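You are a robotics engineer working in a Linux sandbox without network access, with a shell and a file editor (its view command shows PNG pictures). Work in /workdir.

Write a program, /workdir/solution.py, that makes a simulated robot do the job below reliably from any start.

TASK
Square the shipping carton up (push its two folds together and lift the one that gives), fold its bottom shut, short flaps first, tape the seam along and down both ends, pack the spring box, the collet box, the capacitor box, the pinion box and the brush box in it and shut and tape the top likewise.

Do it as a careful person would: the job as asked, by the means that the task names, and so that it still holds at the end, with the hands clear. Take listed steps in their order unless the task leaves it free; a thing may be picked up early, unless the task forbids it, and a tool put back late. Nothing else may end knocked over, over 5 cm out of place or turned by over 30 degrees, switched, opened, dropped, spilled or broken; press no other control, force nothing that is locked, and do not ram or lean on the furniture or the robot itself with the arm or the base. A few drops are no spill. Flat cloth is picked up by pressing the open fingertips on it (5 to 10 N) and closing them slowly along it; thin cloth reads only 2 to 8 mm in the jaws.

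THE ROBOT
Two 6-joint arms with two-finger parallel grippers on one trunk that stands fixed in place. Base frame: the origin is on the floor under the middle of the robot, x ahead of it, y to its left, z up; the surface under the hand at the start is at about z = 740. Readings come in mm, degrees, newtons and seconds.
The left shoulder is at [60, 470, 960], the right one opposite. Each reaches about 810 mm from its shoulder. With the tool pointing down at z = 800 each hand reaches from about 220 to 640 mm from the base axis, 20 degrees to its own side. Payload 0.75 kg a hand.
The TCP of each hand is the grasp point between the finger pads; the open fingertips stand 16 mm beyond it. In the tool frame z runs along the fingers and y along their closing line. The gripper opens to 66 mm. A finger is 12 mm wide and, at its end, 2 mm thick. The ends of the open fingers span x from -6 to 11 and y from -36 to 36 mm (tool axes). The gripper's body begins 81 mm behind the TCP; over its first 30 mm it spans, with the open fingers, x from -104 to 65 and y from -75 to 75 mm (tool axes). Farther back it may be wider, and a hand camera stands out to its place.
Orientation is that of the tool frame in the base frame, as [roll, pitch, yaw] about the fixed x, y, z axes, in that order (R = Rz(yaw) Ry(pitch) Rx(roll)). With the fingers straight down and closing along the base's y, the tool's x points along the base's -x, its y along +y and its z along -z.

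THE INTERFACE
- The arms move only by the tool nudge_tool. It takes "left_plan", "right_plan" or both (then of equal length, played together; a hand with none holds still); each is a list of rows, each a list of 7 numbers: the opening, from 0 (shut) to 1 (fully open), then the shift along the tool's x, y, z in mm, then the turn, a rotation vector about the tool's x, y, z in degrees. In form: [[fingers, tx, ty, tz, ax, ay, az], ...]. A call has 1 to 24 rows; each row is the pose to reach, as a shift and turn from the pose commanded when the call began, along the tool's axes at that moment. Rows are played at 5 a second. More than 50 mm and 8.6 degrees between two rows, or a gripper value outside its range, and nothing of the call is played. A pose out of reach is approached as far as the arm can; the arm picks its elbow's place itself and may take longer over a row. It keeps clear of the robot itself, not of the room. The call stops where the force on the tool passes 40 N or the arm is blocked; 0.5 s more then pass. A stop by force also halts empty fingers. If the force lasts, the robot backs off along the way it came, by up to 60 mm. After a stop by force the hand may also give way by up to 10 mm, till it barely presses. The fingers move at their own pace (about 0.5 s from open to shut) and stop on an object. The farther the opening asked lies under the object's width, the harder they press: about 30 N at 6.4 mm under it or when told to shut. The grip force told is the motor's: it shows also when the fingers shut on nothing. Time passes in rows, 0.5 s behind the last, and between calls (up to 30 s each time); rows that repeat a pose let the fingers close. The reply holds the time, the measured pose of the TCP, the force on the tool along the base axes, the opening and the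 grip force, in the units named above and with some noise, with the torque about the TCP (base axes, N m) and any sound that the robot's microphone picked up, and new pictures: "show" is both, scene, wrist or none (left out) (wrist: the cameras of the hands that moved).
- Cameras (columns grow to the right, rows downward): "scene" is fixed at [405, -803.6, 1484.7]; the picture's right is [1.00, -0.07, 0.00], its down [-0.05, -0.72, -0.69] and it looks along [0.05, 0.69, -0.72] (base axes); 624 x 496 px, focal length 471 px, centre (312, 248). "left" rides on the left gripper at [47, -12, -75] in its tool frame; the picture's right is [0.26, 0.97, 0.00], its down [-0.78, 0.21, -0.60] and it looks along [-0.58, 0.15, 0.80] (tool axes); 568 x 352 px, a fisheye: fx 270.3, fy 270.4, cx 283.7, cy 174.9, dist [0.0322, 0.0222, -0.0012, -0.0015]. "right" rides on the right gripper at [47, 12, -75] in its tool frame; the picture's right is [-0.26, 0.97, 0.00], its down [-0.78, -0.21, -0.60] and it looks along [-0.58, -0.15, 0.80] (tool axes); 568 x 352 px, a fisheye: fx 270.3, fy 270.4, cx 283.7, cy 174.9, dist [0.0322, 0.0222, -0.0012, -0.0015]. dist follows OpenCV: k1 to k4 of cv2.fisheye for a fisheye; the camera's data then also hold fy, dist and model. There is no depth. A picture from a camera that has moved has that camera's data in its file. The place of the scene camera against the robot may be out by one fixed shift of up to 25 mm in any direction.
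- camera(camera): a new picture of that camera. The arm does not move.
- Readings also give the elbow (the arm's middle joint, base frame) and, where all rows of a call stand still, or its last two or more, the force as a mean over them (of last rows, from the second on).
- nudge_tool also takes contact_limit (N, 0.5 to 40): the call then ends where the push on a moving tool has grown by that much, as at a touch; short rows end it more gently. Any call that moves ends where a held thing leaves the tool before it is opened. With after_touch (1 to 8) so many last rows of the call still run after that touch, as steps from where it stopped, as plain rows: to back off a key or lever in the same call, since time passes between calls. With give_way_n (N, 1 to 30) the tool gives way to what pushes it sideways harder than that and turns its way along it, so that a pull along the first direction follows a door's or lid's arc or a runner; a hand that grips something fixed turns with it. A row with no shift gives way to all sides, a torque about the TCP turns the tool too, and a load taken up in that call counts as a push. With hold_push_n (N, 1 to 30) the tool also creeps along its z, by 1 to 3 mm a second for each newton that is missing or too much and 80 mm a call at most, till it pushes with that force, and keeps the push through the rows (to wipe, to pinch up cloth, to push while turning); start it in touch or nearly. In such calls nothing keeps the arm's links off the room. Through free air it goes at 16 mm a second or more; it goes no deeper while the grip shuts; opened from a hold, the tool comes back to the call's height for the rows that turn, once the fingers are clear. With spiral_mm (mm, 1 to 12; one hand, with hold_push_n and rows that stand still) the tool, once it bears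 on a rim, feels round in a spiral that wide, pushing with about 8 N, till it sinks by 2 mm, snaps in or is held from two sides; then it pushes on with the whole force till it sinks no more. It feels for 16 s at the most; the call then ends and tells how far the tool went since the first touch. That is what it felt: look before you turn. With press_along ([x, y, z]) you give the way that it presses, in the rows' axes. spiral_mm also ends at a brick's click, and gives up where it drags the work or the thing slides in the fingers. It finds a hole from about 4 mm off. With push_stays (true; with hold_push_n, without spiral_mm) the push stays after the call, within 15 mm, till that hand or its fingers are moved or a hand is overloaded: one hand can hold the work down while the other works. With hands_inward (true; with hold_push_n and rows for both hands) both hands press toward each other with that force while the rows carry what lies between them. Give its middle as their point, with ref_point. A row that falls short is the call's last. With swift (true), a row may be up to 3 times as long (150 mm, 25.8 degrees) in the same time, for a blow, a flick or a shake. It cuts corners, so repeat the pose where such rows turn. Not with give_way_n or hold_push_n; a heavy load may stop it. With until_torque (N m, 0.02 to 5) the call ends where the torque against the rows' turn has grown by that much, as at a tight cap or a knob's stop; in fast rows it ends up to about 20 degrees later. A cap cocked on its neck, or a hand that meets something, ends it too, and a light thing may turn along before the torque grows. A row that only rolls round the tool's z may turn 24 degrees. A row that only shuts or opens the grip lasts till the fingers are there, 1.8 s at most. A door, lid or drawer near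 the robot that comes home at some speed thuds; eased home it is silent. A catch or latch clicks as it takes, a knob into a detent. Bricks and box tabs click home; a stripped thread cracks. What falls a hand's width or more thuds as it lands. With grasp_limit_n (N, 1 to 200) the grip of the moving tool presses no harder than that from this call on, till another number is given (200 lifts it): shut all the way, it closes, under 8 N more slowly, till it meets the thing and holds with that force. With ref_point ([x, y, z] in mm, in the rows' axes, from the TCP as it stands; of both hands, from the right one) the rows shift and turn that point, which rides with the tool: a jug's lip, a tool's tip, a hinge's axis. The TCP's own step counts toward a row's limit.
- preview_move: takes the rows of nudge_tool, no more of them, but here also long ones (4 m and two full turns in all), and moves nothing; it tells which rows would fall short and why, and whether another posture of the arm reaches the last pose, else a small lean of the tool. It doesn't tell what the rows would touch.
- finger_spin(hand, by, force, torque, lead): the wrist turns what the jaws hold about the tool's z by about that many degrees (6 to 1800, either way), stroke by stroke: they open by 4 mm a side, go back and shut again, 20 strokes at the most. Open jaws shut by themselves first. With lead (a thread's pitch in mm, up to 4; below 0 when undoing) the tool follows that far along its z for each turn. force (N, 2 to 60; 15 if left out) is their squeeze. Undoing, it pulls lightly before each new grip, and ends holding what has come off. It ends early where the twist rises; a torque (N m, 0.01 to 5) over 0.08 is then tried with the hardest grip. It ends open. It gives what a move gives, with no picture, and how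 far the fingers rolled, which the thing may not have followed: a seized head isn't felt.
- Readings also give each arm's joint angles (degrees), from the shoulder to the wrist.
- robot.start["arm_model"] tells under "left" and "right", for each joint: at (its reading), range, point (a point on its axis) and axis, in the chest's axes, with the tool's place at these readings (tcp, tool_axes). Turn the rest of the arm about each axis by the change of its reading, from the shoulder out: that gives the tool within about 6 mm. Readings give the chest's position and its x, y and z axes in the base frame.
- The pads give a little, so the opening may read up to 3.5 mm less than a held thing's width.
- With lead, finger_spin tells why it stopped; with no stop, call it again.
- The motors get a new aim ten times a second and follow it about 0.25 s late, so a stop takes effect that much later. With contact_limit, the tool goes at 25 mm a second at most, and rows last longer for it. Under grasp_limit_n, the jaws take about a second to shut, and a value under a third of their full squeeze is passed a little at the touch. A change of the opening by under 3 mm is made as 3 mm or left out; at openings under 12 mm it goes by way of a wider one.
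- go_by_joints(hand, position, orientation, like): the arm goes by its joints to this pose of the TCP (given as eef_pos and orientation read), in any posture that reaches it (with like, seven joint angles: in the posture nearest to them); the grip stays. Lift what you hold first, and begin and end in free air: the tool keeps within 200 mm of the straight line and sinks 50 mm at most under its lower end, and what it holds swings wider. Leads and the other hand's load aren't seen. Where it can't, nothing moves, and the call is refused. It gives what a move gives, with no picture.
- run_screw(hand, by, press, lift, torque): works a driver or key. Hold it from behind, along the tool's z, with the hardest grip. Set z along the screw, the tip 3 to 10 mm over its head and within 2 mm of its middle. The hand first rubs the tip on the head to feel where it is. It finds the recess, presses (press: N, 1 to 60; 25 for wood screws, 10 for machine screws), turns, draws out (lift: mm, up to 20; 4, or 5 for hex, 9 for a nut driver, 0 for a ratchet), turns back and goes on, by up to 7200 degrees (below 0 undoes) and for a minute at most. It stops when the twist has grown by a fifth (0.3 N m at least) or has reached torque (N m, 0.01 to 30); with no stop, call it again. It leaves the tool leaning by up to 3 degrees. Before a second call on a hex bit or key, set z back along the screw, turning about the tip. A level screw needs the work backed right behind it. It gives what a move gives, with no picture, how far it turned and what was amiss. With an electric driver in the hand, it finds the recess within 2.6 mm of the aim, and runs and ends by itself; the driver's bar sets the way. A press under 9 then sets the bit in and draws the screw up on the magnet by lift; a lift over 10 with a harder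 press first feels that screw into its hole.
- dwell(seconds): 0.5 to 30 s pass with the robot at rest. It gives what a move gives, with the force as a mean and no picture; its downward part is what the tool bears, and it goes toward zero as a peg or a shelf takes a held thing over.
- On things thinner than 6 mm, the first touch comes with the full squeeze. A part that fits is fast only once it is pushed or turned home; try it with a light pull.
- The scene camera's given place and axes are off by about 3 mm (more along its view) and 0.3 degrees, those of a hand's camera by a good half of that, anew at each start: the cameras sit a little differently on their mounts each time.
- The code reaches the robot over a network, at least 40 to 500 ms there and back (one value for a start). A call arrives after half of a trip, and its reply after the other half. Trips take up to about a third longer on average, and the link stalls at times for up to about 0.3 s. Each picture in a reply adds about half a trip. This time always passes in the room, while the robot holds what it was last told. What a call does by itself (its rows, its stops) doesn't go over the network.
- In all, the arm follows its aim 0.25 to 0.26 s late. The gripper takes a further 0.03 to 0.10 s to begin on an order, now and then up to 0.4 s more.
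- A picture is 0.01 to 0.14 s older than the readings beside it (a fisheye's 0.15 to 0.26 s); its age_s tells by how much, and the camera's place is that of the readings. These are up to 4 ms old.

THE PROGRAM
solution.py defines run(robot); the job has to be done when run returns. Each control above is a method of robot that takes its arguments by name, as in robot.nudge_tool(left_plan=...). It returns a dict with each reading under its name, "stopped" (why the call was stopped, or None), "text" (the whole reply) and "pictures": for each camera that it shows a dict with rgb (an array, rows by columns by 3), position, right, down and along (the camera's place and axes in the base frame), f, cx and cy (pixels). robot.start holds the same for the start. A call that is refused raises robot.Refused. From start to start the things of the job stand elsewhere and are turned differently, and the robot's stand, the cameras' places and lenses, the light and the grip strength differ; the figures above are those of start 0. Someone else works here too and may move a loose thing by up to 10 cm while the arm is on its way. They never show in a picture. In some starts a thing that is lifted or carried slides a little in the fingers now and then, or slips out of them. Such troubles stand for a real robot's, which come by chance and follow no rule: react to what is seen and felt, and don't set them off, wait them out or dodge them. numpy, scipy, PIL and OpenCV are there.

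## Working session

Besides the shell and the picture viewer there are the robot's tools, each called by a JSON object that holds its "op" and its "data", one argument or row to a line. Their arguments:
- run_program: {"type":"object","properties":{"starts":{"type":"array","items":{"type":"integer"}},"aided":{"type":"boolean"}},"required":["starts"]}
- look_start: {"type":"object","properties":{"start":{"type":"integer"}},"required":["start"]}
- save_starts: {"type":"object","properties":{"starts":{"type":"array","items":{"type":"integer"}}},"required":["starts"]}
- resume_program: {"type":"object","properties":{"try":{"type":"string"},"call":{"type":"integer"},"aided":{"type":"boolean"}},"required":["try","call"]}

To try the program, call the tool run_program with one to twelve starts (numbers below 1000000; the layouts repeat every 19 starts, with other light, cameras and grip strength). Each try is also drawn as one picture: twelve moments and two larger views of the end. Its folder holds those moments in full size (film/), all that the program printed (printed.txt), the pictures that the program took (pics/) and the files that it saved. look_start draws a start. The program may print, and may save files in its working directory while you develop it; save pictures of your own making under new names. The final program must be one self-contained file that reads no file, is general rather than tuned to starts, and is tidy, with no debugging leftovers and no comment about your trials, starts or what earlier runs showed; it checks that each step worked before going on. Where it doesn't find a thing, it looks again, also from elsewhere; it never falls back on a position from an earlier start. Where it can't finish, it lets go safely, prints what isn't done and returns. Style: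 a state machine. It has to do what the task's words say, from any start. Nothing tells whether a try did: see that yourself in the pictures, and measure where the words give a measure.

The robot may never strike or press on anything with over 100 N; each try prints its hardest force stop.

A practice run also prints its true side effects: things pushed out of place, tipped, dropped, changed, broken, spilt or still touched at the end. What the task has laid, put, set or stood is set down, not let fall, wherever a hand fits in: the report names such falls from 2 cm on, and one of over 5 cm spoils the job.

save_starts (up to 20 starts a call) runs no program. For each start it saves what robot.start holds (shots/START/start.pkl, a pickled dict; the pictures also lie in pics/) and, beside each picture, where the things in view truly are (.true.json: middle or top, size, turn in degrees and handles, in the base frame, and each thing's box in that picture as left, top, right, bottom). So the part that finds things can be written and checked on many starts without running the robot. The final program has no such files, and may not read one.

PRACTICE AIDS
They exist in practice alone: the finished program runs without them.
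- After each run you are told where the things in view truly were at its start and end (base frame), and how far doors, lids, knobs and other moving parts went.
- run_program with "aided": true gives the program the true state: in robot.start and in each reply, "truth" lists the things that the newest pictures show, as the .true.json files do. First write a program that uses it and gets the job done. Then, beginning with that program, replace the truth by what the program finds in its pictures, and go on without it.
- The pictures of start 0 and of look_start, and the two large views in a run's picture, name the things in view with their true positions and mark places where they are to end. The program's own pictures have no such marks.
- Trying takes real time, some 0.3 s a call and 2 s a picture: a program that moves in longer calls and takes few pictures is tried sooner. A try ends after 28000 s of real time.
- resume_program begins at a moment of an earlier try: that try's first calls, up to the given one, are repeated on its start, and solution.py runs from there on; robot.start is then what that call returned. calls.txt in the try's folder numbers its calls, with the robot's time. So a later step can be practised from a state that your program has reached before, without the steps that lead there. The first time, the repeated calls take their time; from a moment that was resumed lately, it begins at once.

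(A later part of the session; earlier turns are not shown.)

{"op": "run_program", "data": {
  "starts": [3049,3050,3051,3052,3053,3054,3055,3056,3057,3058,3064,3066]
}}

```text
start 3049: the program ran to its end; ended at 2319 s after 840 calls; force stops 0; side effects: none; picture: runs/146_start3049/film.png
truly, at the start (base frame, mm): spring box middle [281.0, 104.0, 753.0], turned -96.0 degrees; shipping carton inside top [410.0, -80.0, 818.0], turned -93.0 degrees; collet box middle [345.0, 268.0, 755.0], turned 63.0 degrees; capacitor box middle [580.0, 114.0, 756.0], turned 108.0 degrees; pinion box middle [503.0, 182.0, 758.0], turned -7.0 degrees; brush box middle [401.0, 151.0, 752.0], turned 77.0 degrees; shipping carton left bottom flap middle [372.0, -43.0, 748.0], turned to 0.0 degrees (shut 90.0, open 0.0); shipping carton front bottom flap middle [366.0, -78.0, 742.0], turned to 0.0 degrees (shut 90.0, open 0.0); shipping carton left wall middle [454.0, -48.0, 748.0], turned to 2.0 degrees (shut 90.0, open 0.0); shipping carton back bottom flap middle [357.0, -227.0, 751.0], turned to 0.0 degrees (shut 90.0, open 0.0); shipping carton back wall middle [443.0, -233.0, 751.0], turned to 178.0 degrees (shut 90.0, open 0.0); shipping carton right bottom flap middle [359.0, -263.0, 744.0], turned to -0.0 degrees (shut 90.0, open 0.0); shipping carton left top flap middle [537.0, -53.0, 748.0], turned to 0.0 degrees (shut 90.0, open 0.0); shipping carton front top flap middle [538.0, -88.0, 742.0], turned to 0.0 degrees (shut 90.0, open 0.0); shipping carton right wall middle [441.0, -268.0, 744.0], turned to 2.0 degrees (shut 90.0, open 0.0); shipping carton back top flap middle [529.0, -238.0, 751.0], turned to 0.0 degrees (shut 90.0, open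 0.0)
truly, at the end (base frame, mm): shipping carton middle [497.0, -103.0, 790.0], turned -44.0 degrees; shipping carton inside top [443.0, -158.0, 748.0], turned -44.0 degrees
truly, parts that move: shipping carton left bottom flap turns from 90 (shut) to 0 (open) degrees: 0 at the start, -0.3 to 145.5 on the way, 89.7 at the end; shipping carton front bottom flap turns from 90 (shut) to 0 (open) degrees: 0 at the start, -5.5 to 90.3 on the way, 90 at the end; shipping carton left wall turns from 90 (shut) to 0 (open) degrees: 2 at the start, 2 to 131.5 on the way, 87.4 at the end; shipping carton back bottom flap turns from 90 (shut) to 0 (open) degrees: 0 at the start, -10 to 90.3 on the way, 90 at the end; shipping carton back wall turns from 90 (shut) to 0 (open) degrees: 178 at the start, 48.5 to 178 on the way, 92.6 at the end; shipping carton right bottom flap turns from 90 (shut) to 0 (open) degrees: -0 at the start, -0 to 146.6 on the way, 89.7 at the end; shipping carton left top flap turns from 90 (shut) to 0 (open) degrees: 0 at the start, 0 to 142.5 on the way, 90 at the end; shipping carton front top flap turns from 90 (shut) to 0 (open) degrees: 0 at the start, -99.2 to 90.3 on the way, 90.3 at the end
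pack: the fingers have missed the spring box
The carton is packed, shut and taped.

start 3050: the program ran to its end; ended at 2036 s after 840 calls; force stops 0; side effects: none; picture: runs/146_start3050/film.png
truly, at the start (base frame, mm): shipping carton middle [471.0, -106.0, 742.0], turned -86.0 degrees; spring box middle [365.0, 93.0, 753.0], turned -57.0 degrees; shipping carton inside top [429.0, -108.0, 818.0], turned -86.0 degrees; collet box middle [280.0, 202.0, 755.0], turned -97.0 degrees; capacitor box middle [365.0, 192.0, 756.0], turned -81.0 degrees; pinion box middle [465.0, 216.0, 758.0], turned 149.0 degrees; brush box middle [578.0, 66.0, 752.0], turned 164.0 degrees; shipping carton back bottom flap middle [395.0, -261.0, 751.0], turned to 0.0 degrees (shut 90.0, open 0.0); shipping carton front bottom flap middle [385.0, -111.0, 742.0], turned to 0.0 degrees (shut 90.0, open 0.0); shipping carton right bottom flap middle [401.0, -296.0, 744.0], turned to -0.0 degrees (shut 90.0, open 0.0); shipping carton back wall middle [481.0, -255.0, 751.0], turned to 178.0 degrees (shut 90.0, open 0.0); shipping carton left bottom flap middle [387.0, -76.0, 748.0], turned to 0.0 degrees (shut 90.0, open 0.0); shipping carton left wall middle [469.0, -71.0, 748.0], turned to 2.0 degrees (shut 90.0, open 0.0); shipping carton back top flap middle [567.0, -250.0, 751.0], turned to 0.0 degrees (shut 90.0, open 0.0); shipping carton front top flap middle [558.0, -100.0, 742.0], turned to 0.0 degrees (shut 90.0, open 0.0); shipping carton left top flap middle [551.0, -65.0, 748.0], turned to 0.0 degrees (shut 90.0, open 0.0)
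truly, at the end (base frame, mm): shipping carton middle [477.0, -106.0, 790.0], turned -38.0 degrees; shipping carton inside top [429.0, -166.0, 748.0], turned -38.0 degrees
truly, parts that move: shipping carton back bottom flap turns from 90 (shut) to 0 (open) degrees: 0 at the start, -6.9 to 90.3 on the way, 90 at the end; shipping carton front bottom flap turns from 90 (shut) to 0 (open) degrees: 0 at the start, -1.5 to 90.3 on the way, 90 at the end; shipping carton right bottom flap turns from 90 (shut) to 0 (open) degrees: -0 at the start, -3.5 to 147 on the way, 89.8 at the end; shipping carton back wall turns from 90 (shut) to 0 (open) degrees: 178 at the start, 45 to 178 on the way, 92 at the end; shipping carton left bottom flap turns from 90 (shut) to 0 (open) degrees: 0 at the start, -2 to 145 on the way, 89.7 at the end; shipping carton left wall turns from 90 (shut) to 0 (open) degrees: 2 at the start, 2 to 135 on the way, 88 at the end; shipping carton back top flap turns from 90 (shut) to 0 (open) degrees: 0 at the start, -97.4 to 90.3 on the way, 90.1 at the end; shipping carton front top flap turns from 90 (shut) to 0 (open) degrees: 0 at the start, -88.4 to 90.3 on the way, 90.3 at the end
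pack: the spring box is not where it was
The carton is packed, shut and taped.

start 3051: the program ran to its end; ended at 2161 s after 806 calls; force stops 0; side effects: none; picture: runs/146_start3051/film.png
truly, at the start (base frame, mm): shipping carton middle [456.0, -153.0, 742.0], turned -71.0 degrees; spring box middle [329.0, 196.0, 753.0], turned 74.0 degrees; shipping carton inside top [417.0, -167.0, 818.0], turned -71.0 degrees; collet box middle [425.0, 69.0, 755.0], turned 102.0 degrees; capacitor box middle [542.0, 163.0, 756.0], turned -89.0 degrees; pinion box middle [513.0, 307.0, 758.0], turned 4.0 degrees; brush box middle [552.0, 78.0, 752.0], turned 154.0 degrees; shipping carton left bottom flap middle [367.0, -148.0, 748.0], turned to 0.0 degrees (shut 90.0, open 0.0); shipping carton front bottom flap middle [375.0, -182.0, 742.0], turned to 0.0 degrees (shut 90.0, open 0.0); shipping carton left wall middle [445.0, -120.0, 748.0], turned to 2.0 degrees (shut 90.0, open 0.0); shipping carton left top flap middle [522.0, -93.0, 748.0], turned to 0.0 degrees (shut 90.0, open 0.0); shipping carton back bottom flap middle [425.0, -324.0, 751.0], turned to 0.0 degrees (shut 90.0, open 0.0); shipping carton front top flap middle [538.0, -125.0, 742.0], turned to 0.0 degrees (shut 90.0, open 0.0); shipping carton back wall middle [506.0, -295.0, 751.0], turned to 178.0 degrees (shut 90.0, open 0.0); shipping carton right bottom flap middle [440.0, -355.0, 744.0], turned to -0.0 degrees (shut 90.0, open 0.0); shipping carton right wall middle [518.0, -328.0, 744.0], turned to 2.0 degrees (shut 90.0, open 0.0)
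truly, at the end (base frame, mm): shipping carton middle [494.0, -101.0, 790.0], turned -42.0 degrees; shipping carton inside top [443.0, -157.0, 748.0], turned -42.0 degrees
truly, parts that move: shipping carton left bottom flap turns from 90 (shut) to 0 (open) degrees: 0 at the start, -0.7 to 146 on the way, 89.7 at the end; shipping carton front bottom flap turns from 90 (shut) to 0 (open) degrees: 0 at the start, -3.3 to 90.3 on the way, 90 at the end; shipping carton left wall turns from 90 (shut) to 0 (open) degrees: 2 at the start, 2 to 132.4 on the way, 87.5 at the end; shipping carton left top flap turns from 90 (shut) to 0 (open) degrees: 0 at the start, -2.5 to 142.5 on the way, 90 at the end; shipping carton back bottom flap turns from 90 (shut) to 0 (open) degrees: 0 at the start, -14 to 90.3 on the way, 90 at the end; shipping carton front top flap turns from 90 (shut) to 0 (open) degrees: 0 at the start, -110 to 90.3 on the way, 90.3 at the end; shipping carton back wall turns from 90 (shut) to 0 (open) degrees: 178 at the start, 47.6 to 178 on the way, 92.5 at the end; shipping carton right bottom flap turns from 90 (shut) to 0 (open) degrees: -0 at the start, -0 to 146.9 on the way, 89.7 at the end
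pack: stopped in row 6 (left hand): the held thing left the tool; the commanded pose is now the measured one
The carton is packed, shut and taped.

start 3052: the program ran to its end; ended at 2174 s after 879 calls; force stops 0; side effects: none; picture: runs/146_start3052/film.png
truly, at the start (base frame, mm): shipping carton middle [449.0, -268.0, 742.0], turned -82.0 degrees; spring box middle [457.0, 69.0, 753.0], turned 81.0 degrees; shipping carton inside top [407.0, -275.0, 818.0], turned -82.0 degrees; collet box middle [375.0, 127.0, 755.0], turned -21.0 degrees; capacitor box middle [316.0, 30.0, 756.0], turned 90.0 degrees; pinion box middle [400.0, -22.0, 758.0], turned 121.0 degrees; brush box middle [567.0, -12.0, 752.0], turned 170.0 degrees; shipping carton back bottom flap middle [385.0, -429.0, 751.0], turned to 0.0 degrees (shut 90.0, open 0.0); shipping carton back wall middle [470.0, -417.0, 751.0], turned to 178.0 degrees (shut 90.0, open 0.0); shipping carton front bottom flap middle [363.0, -281.0, 742.0], turned to 0.0 degrees (shut 90.0, open 0.0); shipping carton left bottom flap middle [362.0, -246.0, 748.0], turned to 0.0 degrees (shut 90.0, open 0.0); shipping carton left wall middle [444.0, -234.0, 748.0], turned to 2.0 degrees (shut 90.0, open 0.0); shipping carton back top flap middle [556.0, -404.0, 751.0], turned to 0.0 degrees (shut 90.0, open 0.0); shipping carton front top flap middle [534.0, -256.0, 742.0], turned to 0.0 degrees (shut 90.0, open 0.0); shipping carton left top flap middle [525.0, -222.0, 748.0], turned to 0.0 degrees (shut 90.0, open 0.0)
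truly, at the end (base frame, mm): shipping carton middle [500.0, -104.0, 790.0], turned -43.0 degrees; shipping carton inside top [448.0, -160.0, 748.0], turned -43.0 degrees
truly, parts that move: shipping carton back bottom flap turns from 90 (shut) to 0 (open) degrees: 0 at the start, -9.2 to 90.5 on the way, 90 at the end; shipping carton back wall turns from 90 (shut) to 0 (open) degrees: 178 at the start, 45 to 178 on the way, 90.6 at the end; shipping carton front bottom flap turns from 90 (shut) to 0 (open) degrees: 0 at the start, 0 to 90.5 on the way, 90.1 at the end; shipping carton left bottom flap turns from 90 (shut) to 0 (open) degrees: 0 at the start, -4.2 to 142 on the way, 89.7 at the end; shipping carton left wall turns from 90 (shut) to 0 (open) degrees: 2 at the start, 2 to 135 on the way, 89.4 at the end; shipping carton back top flap turns from 90 (shut) to 0 (open) degrees: 0 at the start, -100.3 to 90.4 on the way, 90.2 at the end; shipping carton front top flap turns from 90 (shut) to 0 (open) degrees: 0 at the start, -110.4 to 90.4 on the way, 90.4 at the end; shipping carton left top flap turns from 90 (shut) to 0 (open) degrees: 0 at the start, -6.9 to 142.5 on the way, 90.6 at the end
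The carton is packed, shut and taped.

start 3053: the program ran to its end; ended at 2273 s after 885 calls; force stops 0; side effects: none; picture: runs/146_start3053/film.png
truly, at the start (base frame, mm): shipping carton middle [468.0, -157.0, 742.0], turned -81.0 degrees; spring box middle [299.0, 15.0, 753.0], turned -166.0 degrees; shipping carton inside top [426.0, -164.0, 818.0], turned -81.0 degrees; collet box middle [334.0, 137.0, 755.0], turned 130.0 degrees; capacitor box middle [383.0, 19.0, 756.0], turned -81.0 degrees; pinion box middle [474.0, 189.0, 758.0], turned -179.0 degrees; brush box middle [493.0, 88.0, 752.0], turned -100.0 degrees; shipping carton front bottom flap middle [382.0, -171.0, 742.0], turned to 0.0 degrees (shut 90.0, open 0.0); shipping carton left bottom flap middle [381.0, -135.0, 748.0], turned to 0.0 degrees (shut 90.0, open 0.0); shipping carton back bottom flap middle [406.0, -319.0, 751.0], turned to 0.0 degrees (shut 90.0, open 0.0); shipping carton left wall middle [462.0, -122.0, 748.0], turned to 2.0 degrees (shut 90.0, open 0.0); shipping carton back wall middle [491.0, -305.0, 751.0], turned to 178.0 degrees (shut 90.0, open 0.0); shipping carton left top flap middle [544.0, -110.0, 748.0], turned to 0.0 degrees (shut 90.0, open 0.0); shipping carton front top flap middle [553.0, -144.0, 742.0], turned to 0.0 degrees (shut 90.0, open 0.0); shipping carton back top flap middle [576.0, -292.0, 751.0], turned to 0.0 degrees (shut 90.0, open 0.0); red tape gun middle [552.0, -537.0, 769.0], turned 14.0 degrees
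truly, at the end (base frame, mm): shipping carton middle [481.0, -101.0, 790.0], turned -43.0 degrees; shipping carton inside top [428.0, -156.0, 748.0], turned -43.0 degrees
truly, parts that move: shipping carton front bottom flap turns from 90 (shut) to 0 (open) degrees: 0 at the start, -1 to 90.3 on the way, 90 at the end; shipping carton left bottom flap turns from 90 (shut) to 0 (open) degrees: 0 at the start, -1.8 to 142.6 on the way, 89.7 at the end; shipping carton back bottom flap turns from 90 (shut) to 0 (open) degrees: 0 at the start, -6.3 to 90.4 on the way, 90 at the end; shipping carton left wall turns from 90 (shut) to 0 (open) degrees: 2 at the start, 2 to 135 on the way, 88.2 at the end; shipping carton back wall turns from 90 (shut) to 0 (open) degrees: 178 at the start, 45 to 178 on the way, 91.8 at the end; shipping carton left top flap turns from 90 (shut) to 0 (open) degrees: 0 at the start, -2.4 to 142.5 on the way, 90 at the end; shipping carton front top flap turns from 90 (shut) to 0 (open) degrees: 0 at the start, -111.9 to 90.4 on the way, 90.3 at the end; shipping carton back top flap turns from 90 (shut) to 0 (open) degrees: 0 at the start, -99.9 to 90.3 on the way, 90.1 at the end
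The carton is packed, shut and taped.

start 3054: the program ran to its end; ended at 2182 s after 942 calls; force stops 0; side effects: none; picture: runs/146_start3054/film.png
truly, at the start (base frame, mm): shipping carton middle [462.0, -41.0, 742.0], turned -97.0 degrees; spring box middle [302.0, 197.0, 753.0], turned 113.0 degrees; shipping carton inside top [420.0, -36.0, 818.0], turned -97.0 degrees; collet box middle [303.0, 300.0, 755.0], turned -41.0 degrees; capacitor box middle [405.0, 155.0, 756.0], turned -81.0 degrees; pinion box middle [529.0, 182.0, 758.0], turned 48.0 degrees; brush box middle [299.0, 96.0, 752.0], turned 173.0 degrees; shipping carton front bottom flap middle [376.0, -31.0, 742.0], turned to 0.0 degrees (shut 90.0, open 0.0); shipping carton left bottom flap middle [384.0, 3.0, 748.0], turned to 0.0 degrees (shut 90.0, open 0.0); shipping carton back bottom flap middle [359.0, -180.0, 751.0], turned to 0.0 degrees (shut 90.0, open 0.0); shipping carton left wall middle [466.0, -6.0, 748.0], turned to 2.0 degrees (shut 90.0, open 0.0); shipping carton back wall middle [444.0, -190.0, 751.0], turned to 178.0 degrees (shut 90.0, open 0.0); shipping carton right bottom flap middle [358.0, -215.0, 744.0], turned to -0.0 degrees (shut 90.0, open 0.0); shipping carton left top flap middle [548.0, -16.0, 748.0], turned to 0.0 degrees (shut 90.0, open 0.0); shipping carton front top flap middle [547.0, -51.0, 742.0], turned to 0.0 degrees (shut 90.0, open 0.0); shipping carton back top flap middle [530.0, -200.0, 751.0], turned to 0.0 degrees (shut 90.0, open 0.0)
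truly, at the end (base frame, mm): shipping carton middle [487.0, -118.0, 790.0], turned -45.0 degrees; shipping carton inside top [432.0, -172.0, 748.0], turned -45.0 degrees
truly, parts that move: shipping carton front bottom flap turns from 90 (shut) to 0 (open) degrees: 0 at the start, -1.2 to 90.3 on the way, 90 at the end; shipping carton left bottom flap turns from 90 (shut) to 0 (open) degrees: 0 at the start, -1.9 to 142.3 on the way, 89.7 at the end; shipping carton back bottom flap turns from 90 (shut) to 0 (open) degrees: 0 at the start, -9.7 to 90.4 on the way, 90 at the end; shipping carton left wall turns from 90 (shut) to 0 (open) degrees: 2 at the start, 2 to 135 on the way, 88.1 at the end; shipping carton back wall turns from 90 (shut) to 0 (open) degrees: 178 at the start, 45 to 178 on the way, 91.9 at the end; shipping carton right bottom flap turns from 90 (shut) to 0 (open) degrees: -0 at the start, -3.6 to 146.4 on the way, 89.7 at the end; shipping carton left top flap turns from 90 (shut) to 0 (open) degrees: 0 at the start, -2.2 to 142.5 on the way, 90 at the end; shipping carton front top flap turns from 90 (shut) to 0 (open) degrees: 0 at the start, -108.5 to 90.4 on the way, 90.3 at the end
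seek: a box is not in sight
clear: the fingers have missed the brush box
check_tape: the tape is not whole
The carton is packed, shut and taped.

start 3055: the program ran to its end; ended at 1913 s after 800 calls; force stops 0; side effects: none; picture: runs/146_start3055/film.png
truly, at the start (base frame, mm): shipping carton middle [468.0, -144.0, 742.0], turned -75.0 degrees; spring box middle [331.0, 90.0, 753.0], turned 2.0 degrees; shipping carton inside top [428.0, -155.0, 818.0], turned -75.0 degrees; collet box middle [566.0, 96.0, 755.0], turned 117.0 degrees; capacitor box middle [478.0, 195.0, 756.0], turned -23.0 degrees; pinion box middle [328.0, 183.0, 758.0], turned -26.0 degrees; brush box middle [438.0, 68.0, 752.0], turned 55.0 degrees; shipping carton left bottom flap middle [380.0, -131.0, 748.0], turned to 0.0 degrees (shut 90.0, open 0.0); shipping carton front bottom flap middle [385.0, -166.0, 742.0], turned to 0.0 degrees (shut 90.0, open 0.0); shipping carton left wall middle [459.0, -110.0, 748.0], turned to 2.0 degrees (shut 90.0, open 0.0); shipping carton back bottom flap middle [424.0, -311.0, 751.0], turned to 0.0 degrees (shut 90.0, open 0.0); shipping carton back wall middle [507.0, -288.0, 751.0], turned to 178.0 degrees (shut 90.0, open 0.0); shipping carton right bottom flap middle [437.0, -344.0, 744.0], turned to -0.0 degrees (shut 90.0, open 0.0); shipping carton left top flap middle [539.0, -88.0, 748.0], turned to 0.0 degrees (shut 90.0, open 0.0); shipping carton right wall middle [517.0, -322.0, 744.0], turned to 2.0 degrees (shut 90.0, open 0.0); shipping carton front top flap middle [552.0, -121.0, 742.0], turned to 0.0 degrees (shut 90.0, open 0.0)
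truly, at the end (base frame, mm): shipping carton middle [507.0, -94.0, 790.0], turned -42.0 degrees; shipping carton inside top [456.0, -152.0, 748.0], turned -42.0 degrees
truly, parts that move: shipping carton left bottom flap turns from 90 (shut) to 0 (open) degrees: 0 at the start, -0.2 to 142.9 on the way, 89.7 at the end; shipping carton front bottom flap turns from 90 (shut) to 0 (open) degrees: 0 at the start, -4.4 to 90.3 on the way, 90 at the end; shipping carton left wall turns from 90 (shut) to 0 (open) degrees: 2 at the start, 2 to 132.7 on the way, 88.1 at the end; shipping carton back bottom flap turns from 90 (shut) to 0 (open) degrees: 0 at the start, -8.3 to 90.3 on the way, 90 at the end; shipping carton back wall turns from 90 (shut) to 0 (open) degrees: 178 at the start, 47.3 to 178 on the way, 91.9 at the end; shipping carton right bottom flap turns from 90 (shut) to 0 (open) degrees: -0 at the start, -0 to 145.5 on the way, 89.7 at the end; shipping carton left top flap turns from 90 (shut) to 0 (open) degrees: 0 at the start, 0 to 142.5 on the way, 90 at the end; shipping carton right wall turns from 90 (shut) to 0 (open) degrees: 2 at the start, 2 to 132.7 on the way, 88.1 at the end
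seek: a box is not in sight
The carton is packed, shut and taped.

start 3056: the program ran to its end; ended at 1956 s after 833 calls; force stops 0; side effects: none; picture: runs/146_start3056/film.png
truly, at the start (base frame, mm): shipping carton middle [496.0, -186.0, 742.0], turned -73.0 degrees; spring box middle [493.0, 232.0, 753.0], turned -134.0 degrees; shipping carton inside top [456.0, -198.0, 818.0], turned -73.0 degrees; collet box middle [298.0, 104.0, 755.0], turned 137.0 degrees; capacitor box middle [464.0, 4.0, 756.0], turned 71.0 degrees; pinion box middle [289.0, 194.0, 758.0], turned 21.0 degrees; brush box middle [348.0, -7.0, 752.0], turned -83.0 degrees; shipping carton left bottom flap middle [407.0, -177.0, 748.0], turned to 0.0 degrees (shut 90.0, open 0.0); shipping carton front bottom flap middle [414.0, -211.0, 742.0], turned to 0.0 degrees (shut 90.0, open 0.0); shipping carton left wall middle [486.0, -152.0, 748.0], turned to 2.0 degrees (shut 90.0, open 0.0); shipping carton back bottom flap middle [458.0, -354.0, 751.0], turned to 0.0 degrees (shut 90.0, open 0.0); shipping carton right bottom flap middle [472.0, -387.0, 744.0], turned to -0.0 degrees (shut 90.0, open 0.0); shipping carton back wall middle [541.0, -329.0, 751.0], turned to 178.0 degrees (shut 90.0, open 0.0); shipping carton left top flap middle [565.0, -128.0, 748.0], turned to 0.0 degrees (shut 90.0, open 0.0); shipping carton front top flap middle [579.0, -160.0, 742.0], turned to 0.0 degrees (shut 90.0, open 0.0); shipping carton right wall middle [551.0, -363.0, 744.0], turned to 2.0 degrees (shut 90.0, open 0.0)
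truly, at the end (base frame, mm): shipping carton middle [495.0, -96.0, 790.0], turned -42.0 degrees; shipping carton inside top [443.0, -153.0, 748.0], turned -42.0 degrees
truly, parts that move: shipping carton left bottom flap turns from 90 (shut) to 0 (open) degrees: 0 at the start, -2.1 to 137.2 on the way, 89.7 at the end; shipping carton front bottom flap turns from 90 (shut) to 0 (open) degrees: 0 at the start, -2.3 to 90.3 on the way, 90 at the end; shipping carton left wall turns from 90 (shut) to 0 (open) degrees: 2 at the start, 2 to 134.8 on the way, 90 at the end; shipping carton back bottom flap turns from 90 (shut) to 0 (open) degrees: 0 at the start, -6.7 to 90.3 on the way, 90 at the end; shipping carton right bottom flap turns from 90 (shut) to 0 (open) degrees: -0 at the start, -0 to 143.5 on the way, 89.7 at the end; shipping carton back wall turns from 90 (shut) to 0 (open) degrees: 178 at the start, 45.2 to 178 on the way, 90 at the end; shipping carton left top flap turns from 90 (shut) to 0 (open) degrees: 0 at the start, -0.9 to 142.5 on the way, 90.2 at the end; shipping carton front top flap turns from 90 (shut) to 0 (open) degrees: 0 at the start, -108.4 to 90.4 on the way, 90.3 at the end
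The carton is packed, shut and taped.

start 3057: the program ran to its end; ended at 1998 s after 865 calls; force stops 0; side effects: none; picture: runs/146_start3057/film.png
truly, at the start (base frame, mm): shipping carton middle [362.0, -101.0, 742.0], turned -66.0 degrees; spring box middle [317.0, 106.0, 753.0], turned -157.0 degrees; shipping carton inside top [323.0, -118.0, 818.0], turned -66.0 degrees; collet box middle [554.0, 73.0, 755.0], turned -72.0 degrees; capacitor box middle [430.0, 112.0, 756.0], turned -74.0 degrees; pinion box middle [512.0, 170.0, 758.0], turned 71.0 degrees; brush box middle [421.0, 228.0, 752.0], turned 12.0 degrees; shipping carton left bottom flap middle [272.0, -103.0, 748.0], turned to 0.0 degrees (shut 90.0, open 0.0); shipping carton front bottom flap middle [283.0, -136.0, 742.0], turned to 0.0 degrees (shut 90.0, open 0.0); shipping carton left wall middle [347.0, -69.0, 748.0], turned to 2.0 degrees (shut 90.0, open 0.0); shipping carton left top flap middle [423.0, -36.0, 748.0], turned to 0.0 degrees (shut 90.0, open 0.0); shipping carton back bottom flap middle [344.0, -273.0, 751.0], turned to 0.0 degrees (shut 90.0, open 0.0); shipping carton front top flap middle [440.0, -66.0, 742.0], turned to 0.0 degrees (shut 90.0, open 0.0); shipping carton back wall middle [423.0, -238.0, 751.0], turned to 178.0 degrees (shut 90.0, open 0.0); shipping carton right bottom flap middle [362.0, -304.0, 744.0], turned to -0.0 degrees (shut 90.0, open 0.0); shipping carton right wall middle [437.0, -270.0, 744.0], turned to 2.0 degrees (shut 90.0, open 0.0)
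truly, at the end (base frame, mm): shipping carton middle [491.0, -88.0, 790.0], turned -41.0 degrees; shipping carton inside top [441.0, -146.0, 748.0], turned -41.0 degrees
truly, parts that move: shipping carton left bottom flap turns from 90 (shut) to 0 (open) degrees: 0 at the start, -5.7 to 143.1 on the way, 89.7 at the end; shipping carton front bottom flap turns from 90 (shut) to 0 (open) degrees: 0 at the start, -1.5 to 90.3 on the way, 90 at the end; shipping carton left wall turns from 90 (shut) to 0 (open) degrees: 2 at the start, 2 to 135 on the way, 88.1 at the end; shipping carton left top flap turns from 90 (shut) to 0 (open) degrees: 0 at the start, -0.4 to 142.5 on the way, 90 at the end; shipping carton back bottom flap turns from 90 (shut) to 0 (open) degrees: 0 at the start, -6.2 to 90.3 on the way, 90 at the end; shipping carton front top flap turns from 90 (shut) to 0 (open) degrees: 0 at the start, -89 to 90.3 on the way, 90.3 at the end; shipping carton back wall turns from 90 (shut) to 0 (open) degrees: 178 at the start, 45 to 178 on the way, 91.9 at the end; shipping carton right bottom flap turns from 90 (shut) to 0 (open) degrees: -0 at the start, -4.3 to 144.4 on the way, 89.7 at the end
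take_gun: stopped in row 9 (right hand): the held thing left the tool; the commanded pose is now the measured one
pack: stopped in row 8 (left hand): the held thing left the tool; the commanded pose is now the measured one
The carton is packed, shut and taped.

start 3058: the program ran to its end; ended at 2160 s after 855 calls; force stops 0; side effects: none; picture: runs/146_start3058/film.png
truly, at the start (base frame, mm): shipping carton middle [463.0, -45.0, 742.0], turned -90.0 degrees; spring box middle [440.0, 269.0, 753.0], turned -82.0 degrees; shipping carton inside top [421.0, -45.0, 818.0], turned -90.0 degrees; collet box middle [370.0, 283.0, 755.0], turned -106.0 degrees; capacitor box middle [462.0, 148.0, 756.0], turned -169.0 degrees; pinion box middle [515.0, 281.0, 758.0], turned -7.0 degrees; brush box middle [593.0, 277.0, 752.0], turned 98.0 degrees; shipping carton left bottom flap middle [381.0, -9.0, 748.0], turned to 0.0 degrees (shut 90.0, open 0.0); shipping carton front bottom flap middle [377.0, -44.0, 742.0], turned to 0.0 degrees (shut 90.0, open 0.0); shipping carton left wall middle [463.0, -10.0, 748.0], turned to 2.0 degrees (shut 90.0, open 0.0); shipping carton back bottom flap middle [376.0, -194.0, 751.0], turned to 0.0 degrees (shut 90.0, open 0.0); shipping carton back wall middle [463.0, -195.0, 751.0], turned to 178.0 degrees (shut 90.0, open 0.0); shipping carton right bottom flap middle [380.0, -229.0, 744.0], turned to -0.0 degrees (shut 90.0, open 0.0); shipping carton left top flap middle [546.0, -10.0, 748.0], turned to 0.0 degrees (shut 90.0, open 0.0); shipping carton front top flap middle [550.0, -45.0, 742.0], turned to 0.0 degrees (shut 90.0, open 0.0); shipping carton right wall middle [462.0, -230.0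, 744.0], turned to 2.0 degrees (shut 90.0, open 0.0)
truly, at the end (base frame, mm): shipping carton middle [495.0, -98.0, 790.0], turned -43.0 degrees; shipping carton inside top [443.0, -154.0, 748.0], turned -43.0 degrees
truly, parts that move: shipping carton left bottom flap turns from 90 (shut) to 0 (open) degrees: 0 at the start, -2.7 to 142.1 on the way, 89.7 at the end; shipping carton front bottom flap turns from 90 (shut) to 0 (open) degrees: 0 at the start, -3.2 to 90.3 on the way, 90 at the end; shipping carton left wall turns from 90 (shut) to 0 (open) degrees: 2 at the start, 2 to 135 on the way, 88.5 at the end; shipping carton back bottom flap turns from 90 (shut) to 0 (open) degrees: 0 at the start, -10 to 90.4 on the way, 90 at the end; shipping carton back wall turns from 90 (shut) to 0 (open) degrees: 178 at the start, 45 to 178 on the way, 91.5 at the end; shipping carton right bottom flap turns from 90 (shut) to 0 (open) degrees: -0 at the start, -7.6 to 145.1 on the way, 89.7 at the end; shipping carton left top flap turns from 90 (shut) to 0 (open) degrees: 0 at the start, -0.7 to 142.6 on the way, 90 at the end; shipping carton front top flap turns from 90 (shut) to 0 (open) degrees: 0 at the start, -88.9 to 90.3 on the way, 90.3 at the end
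clear: the fingers have missed the capacitor box
The carton is packed, shut and taped.

start 3064: the program ran to its end; ended at 2233 s after 841 calls; force stops 0; side effects: none; picture: runs/146_start3064/film.png
truly, at the start (base frame, mm): shipping carton middle [411.0, -121.0, 742.0], turned -48.0 degrees; spring box middle [374.0, 194.0, 753.0], turned 61.0 degrees; shipping carton inside top [380.0, -149.0, 818.0], turned -48.0 degrees; collet box middle [292.0, 251.0, 755.0], turned -73.0 degrees; capacitor box middle [305.0, 105.0, 756.0], turned 89.0 degrees; pinion box middle [607.0, 109.0, 758.0], turned -51.0 degrees; brush box middle [522.0, 89.0, 752.0], turned -60.0 degrees; shipping carton left bottom flap middle [326.0, -151.0, 748.0], turned to 0.0 degrees (shut 90.0, open 0.0); shipping carton front bottom flap middle [347.0, -179.0, 742.0], turned to 0.0 degrees (shut 90.0, open 0.0); shipping carton left wall middle [387.0, -95.0, 748.0], turned to 2.0 degrees (shut 90.0, open 0.0); shipping carton back bottom flap middle [448.0, -290.0, 751.0], turned to 0.0 degrees (shut 90.0, open 0.0); shipping carton back wall middle [512.0, -232.0, 751.0], turned to 178.0 degrees (shut 90.0, open 0.0); shipping carton left top flap middle [448.0, -40.0, 748.0], turned to 0.0 degrees (shut 90.0, open 0.0); shipping carton right bottom flap middle [475.0, -313.0, 744.0], turned to -0.0 degrees (shut 90.0, open 0.0); shipping carton front top flap middle [474.0, -63.0, 742.0], turned to 0.0 degrees (shut 90.0, open 0.0); shipping carton back top flap middle [576.0, -173.0, 751.0], turned to 0.0 degrees (shut 90.0, open 0.0)
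truly, at the end (base frame, mm): shipping carton middle [498.0, -98.0, 790.0], turned -44.0 degrees; shipping carton inside top [444.0, -153.0, 748.0], turned -44.0 degrees
truly, parts that move: shipping carton left bottom flap turns from 90 (shut) to 0 (open) degrees: 0 at the start, -0.9 to 143.1 on the way, 89.7 at the end; shipping carton front bottom flap turns from 90 (shut) to 0 (open) degrees: 0 at the start, -1.5 to 90.3 on the way, 90 at the end; shipping carton left wall turns from 90 (shut) to 0 (open) degrees: 2 at the start, 2 to 135 on the way, 87.9 at the end; shipping carton back bottom flap turns from 90 (shut) to 0 (open) degrees: 0 at the start, -4.4 to 90.3 on the way, 90 at the end; shipping carton back wall turns from 90 (shut) to 0 (open) degrees: 178 at the start, 45 to 178 on the way, 92.1 at the end; shipping carton left top flap turns from 90 (shut) to 0 (open) degrees: 0 at the start, -2.7 to 142.5 on the way, 90 at the end; shipping carton right bottom flap turns from 90 (shut) to 0 (open) degrees: -0 at the start, -3.7 to 145.6 on the way, 89.7 at the end; shipping carton front top flap turns from 90 (shut) to 0 (open) degrees: 0 at the start, -88.8 to 90.3 on the way, 90.3 at the end
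seek: a box is not in sight
The carton is packed, shut and taped.

start 3066: the program ran to its end; ended at 2187 s after 943 calls; force stops 0; side effects: none; picture: runs/146_start3066/film.png
truly, at the start (base frame, mm): spring box middle [345.0, 177.0, 753.0], turned -82.0 degrees; shipping carton inside top [431.0, -183.0, 818.0], turned -113.0 degrees; collet box middle [399.0, 8.0, 755.0], turned -98.0 degrees; capacitor box middle [473.0, 25.0, 756.0], turned -100.0 degrees; pinion box middle [307.0, 87.0, 758.0], turned -149.0 degrees; brush box middle [564.0, -21.0, 752.0], turned -151.0 degrees; shipping carton front bottom flap middle [390.0, -166.0, 742.0], turned to 0.0 degrees (shut 90.0, open 0.0); shipping carton back bottom flap middle [332.0, -304.0, 751.0], turned to 0.0 degrees (shut 90.0, open 0.0); shipping carton left bottom flap middle [407.0, -135.0, 748.0], turned to 0.0 degrees (shut 90.0, open 0.0); shipping carton back wall middle [412.0, -338.0, 751.0], turned to 178.0 degrees (shut 90.0, open 0.0); shipping carton left wall middle [483.0, -167.0, 748.0], turned to 2.0 degrees (shut 90.0, open 0.0); shipping carton right bottom flap middle [322.0, -338.0, 744.0], turned to -0.0 degrees (shut 90.0, open 0.0); shipping carton right wall middle [398.0, -370.0, 744.0], turned to 2.0 degrees (shut 90.0, open 0.0); shipping carton front top flap middle [549.0, -232.0, 742.0], turned to 0.0 degrees (shut 90.0, open 0.0); shipping carton back top flap middle [492.0, -371.0, 751.0], turned to 0.0 degrees (shut 90.0, open 0.0); shipping carton left top flap middle [559.0, -198.0, 748.0], turned to 0.0 degrees (shut 90.0, open 0.0)
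truly, at the end (base frame, mm): shipping carton middle [486.0, -106.0, 790.0], turned -40.0 degrees; shipping carton inside top [437.0, -164.0, 748.0], turned -40.0 degrees
truly, parts that move: shipping carton front bottom flap turns from 90 (shut) to 0 (open) degrees: 0 at the start, -0.7 to 90.3 on the way, 90 at the end; shipping carton back bottom flap turns from 90 (shut) to 0 (open) degrees: 0 at the start, -9.7 to 90.4 on the way, 90 at the end; shipping carton left bottom flap turns from 90 (shut) to 0 (open) degrees: 0 at the start, -5.3 to 142.4 on the way, 89.7 at the end; shipping carton back wall turns from 90 (shut) to 0 (open) degrees: 178 at the start, 45 to 178 on the way, 92 at the end; shipping carton left wall turns from 90 (shut) to 0 (open) degrees: 2 at the start, 2 to 135 on the way, 88 at the end; shipping carton right bottom flap turns from 90 (shut) to 0 (open) degrees: -0 at the start, -4.5 to 145.5 on the way, 89.7 at the end; shipping carton right wall turns from 90 (shut) to 0 (open) degrees: 2 at the start, 2 to 135 on the way, 88 at the end; shipping carton front top flap turns from 90 (shut) to 0 (open) degrees: 0 at the start, -100.4 to 90.3 on the way, 90.3 at the end
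seek: a box is not in sight
clear: the fingers have missed the collet box
The carton is packed, shut and taped.
```

```bash
cd /workdir && cmp solution.py keep/final_146.py && cmp solution.py runs/146_start3049/solution.py && echo "solution.py is the tested build"; grep -c -E "CFG|truth|self\.note|open\(" solution.py; python dev/verify.py 146_ && ls -la /tmp/v0.png /tmp/v1.png
```

```text
solution.py is the tested build
0
-rw-r--r-- 1 agent agent 3993536 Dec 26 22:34 /tmp/v0.png
-rw-r--r-- 1 agent agent 3949095 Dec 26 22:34 /tmp/v1.png
```

View /tmp/v0.png

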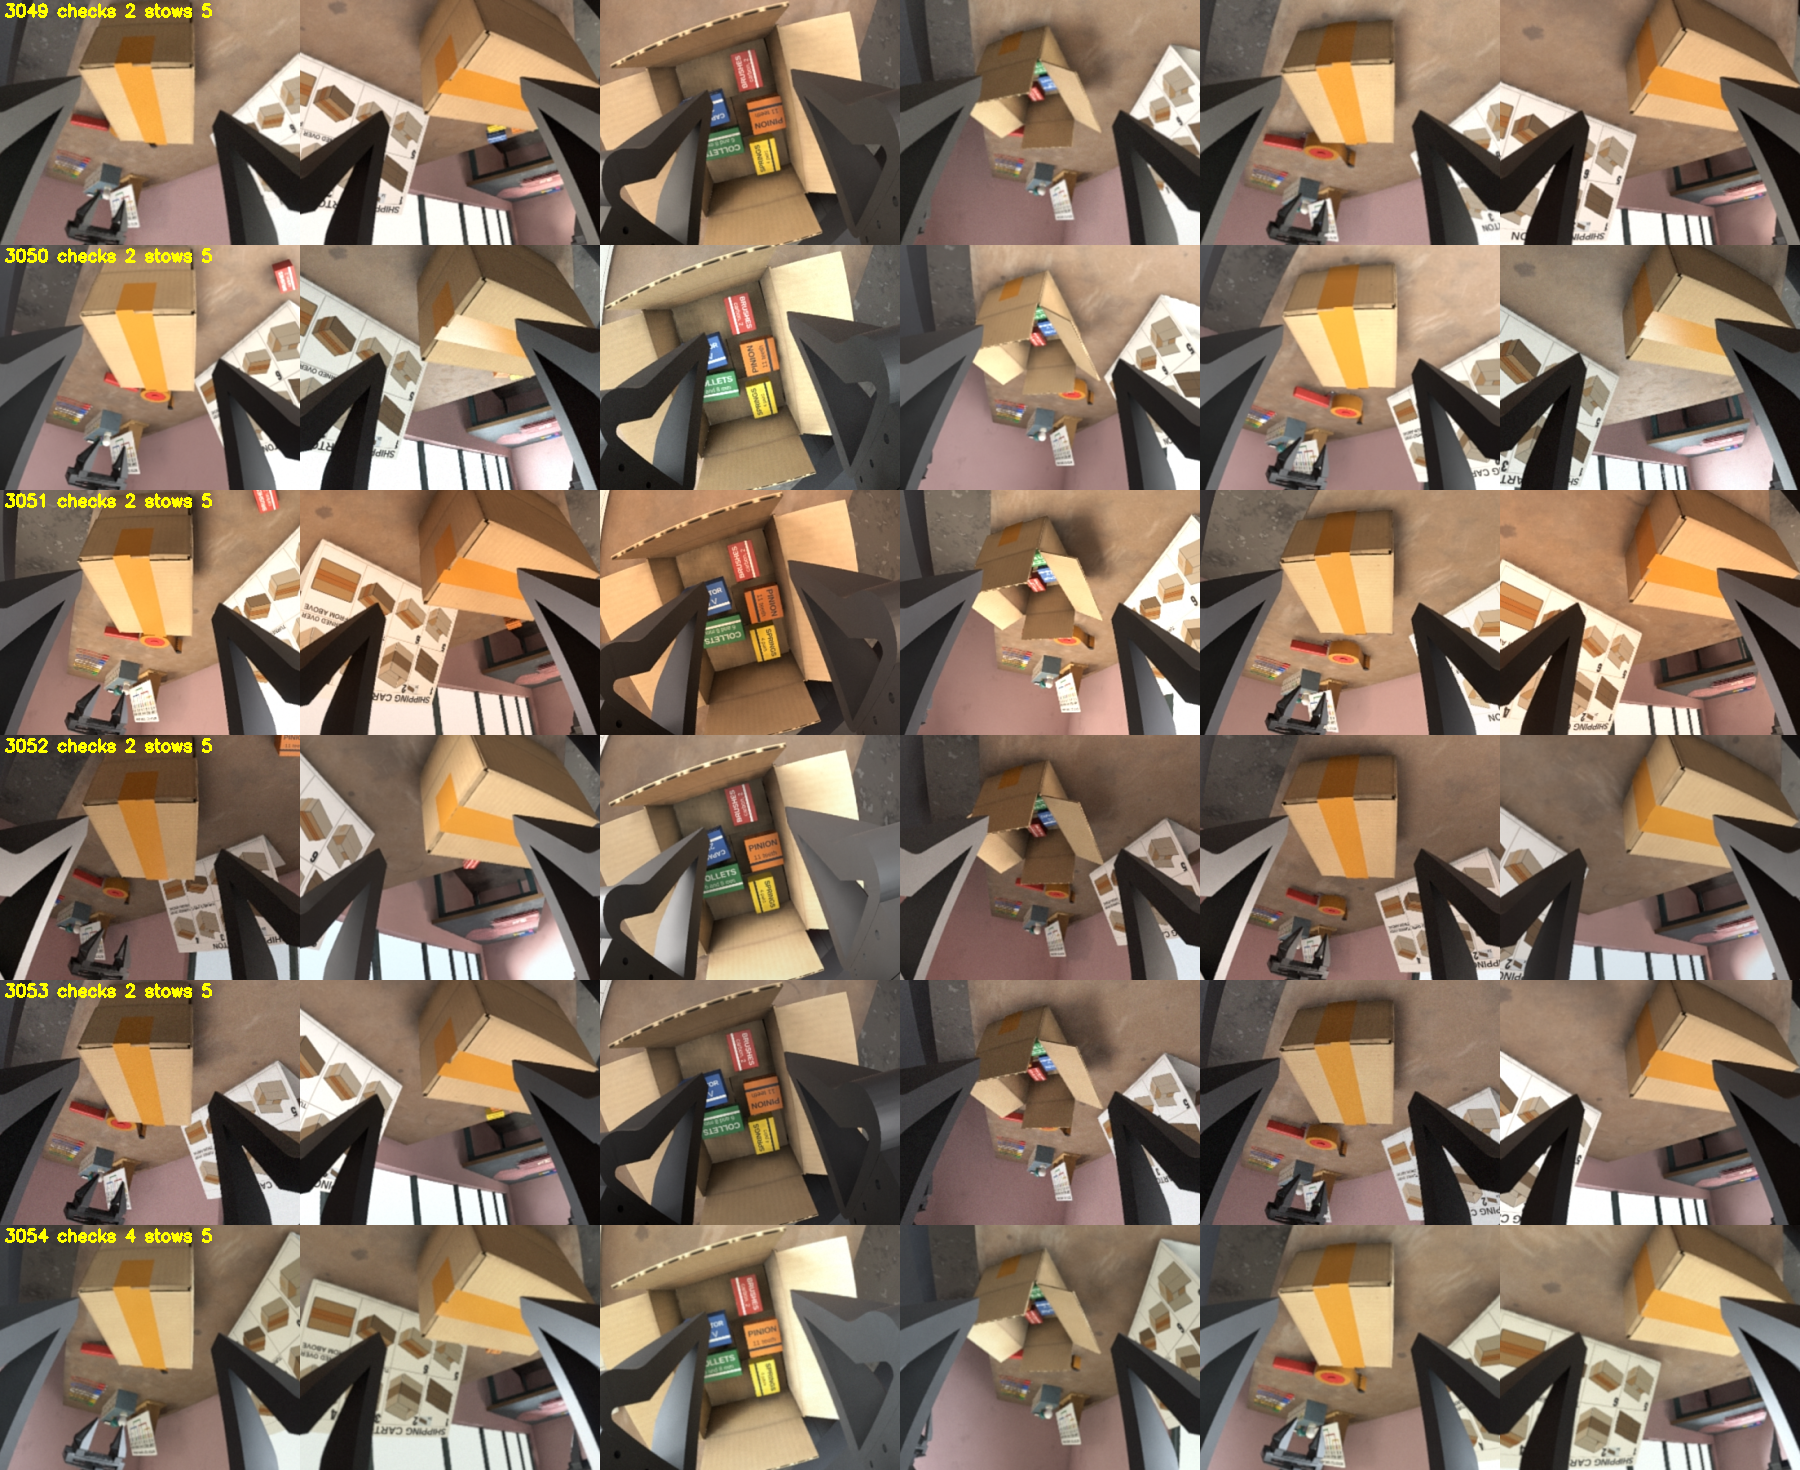

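View /tmp/v1.png

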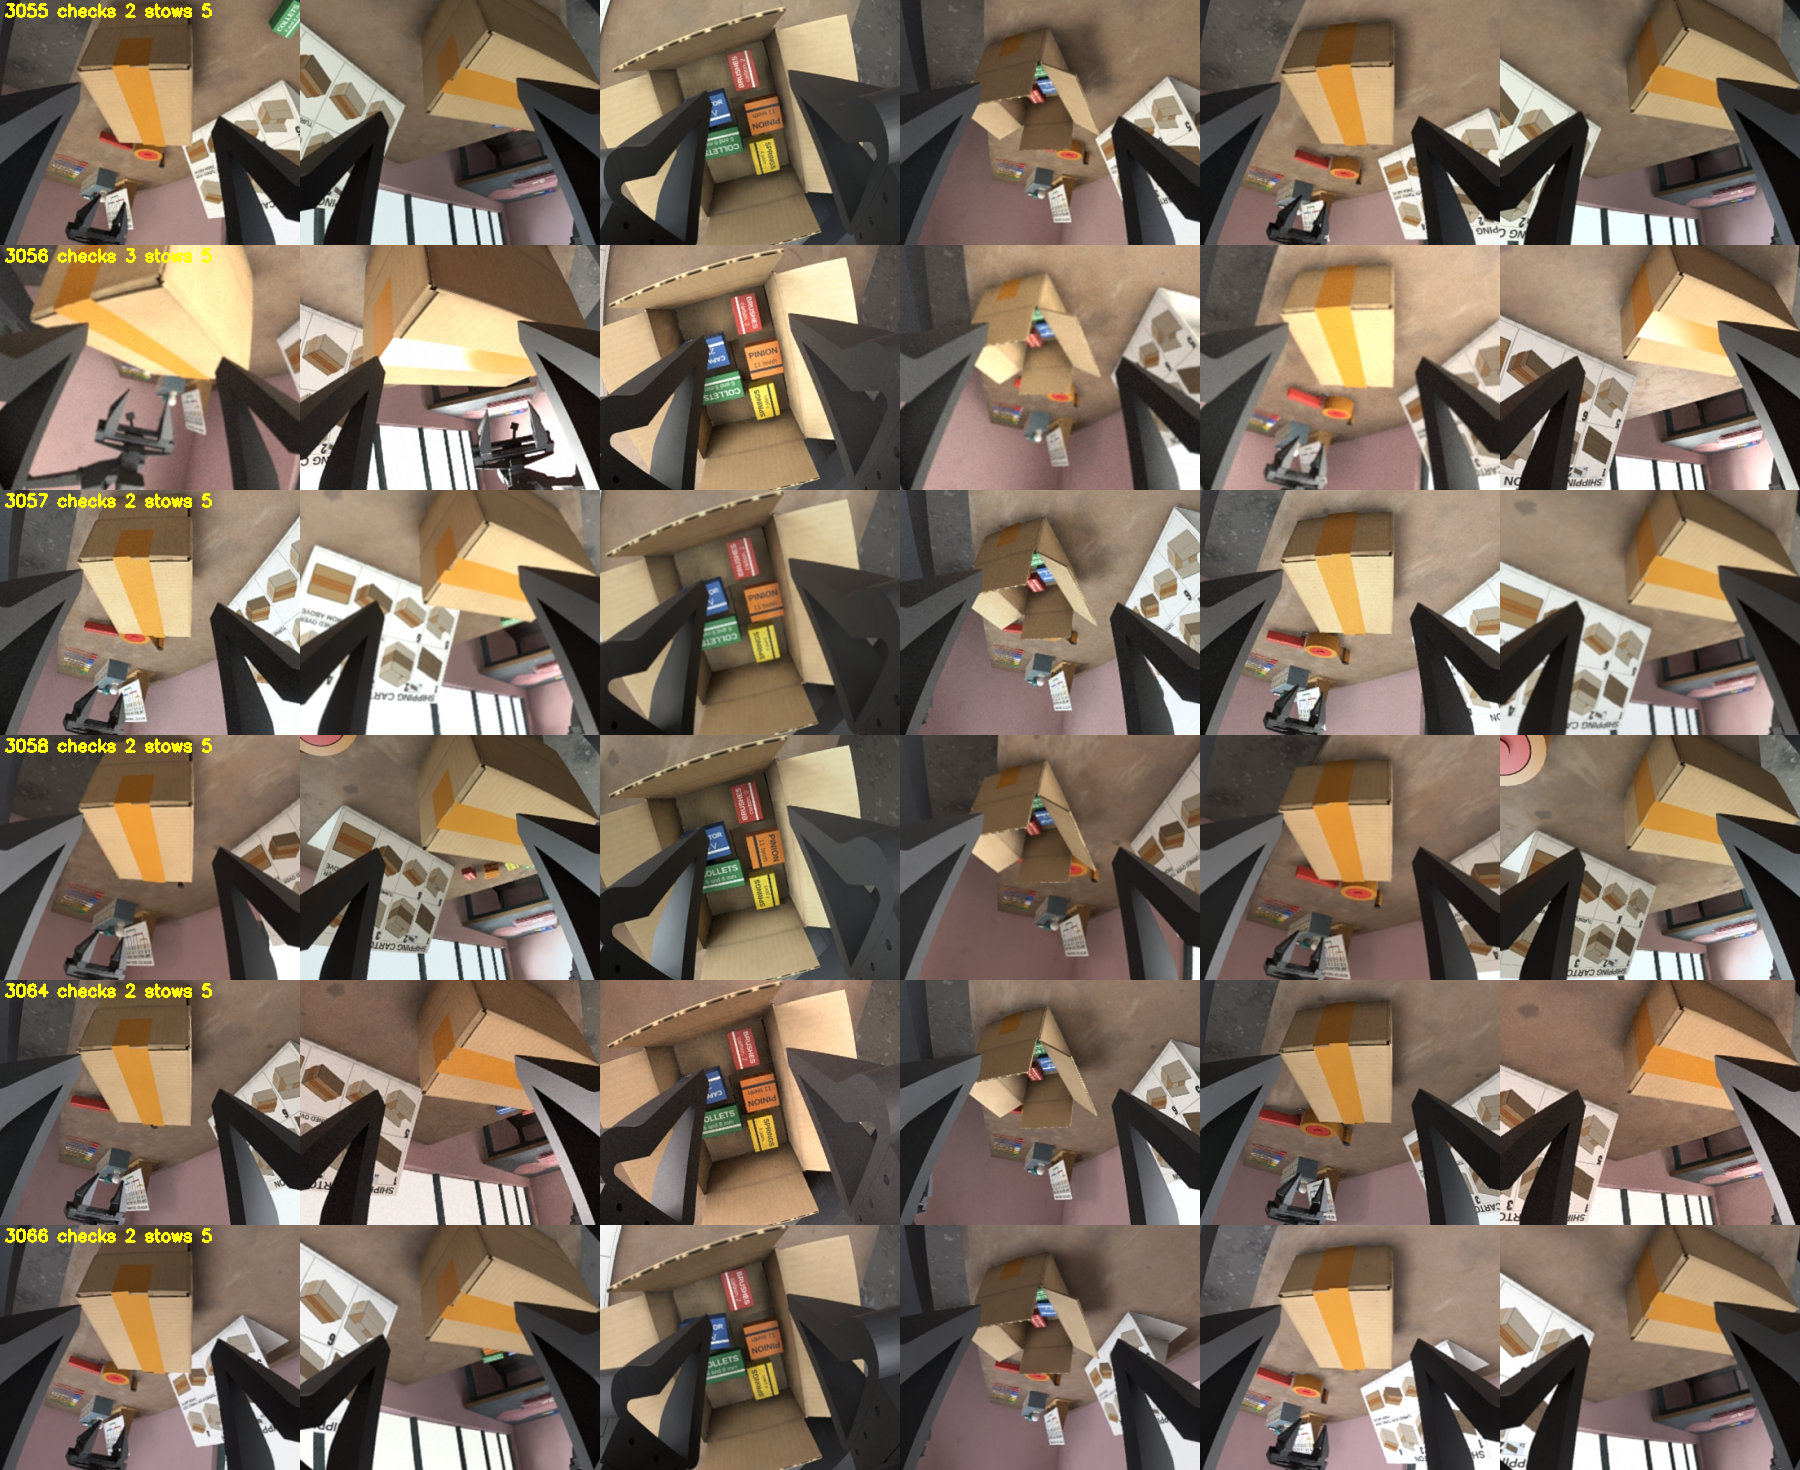

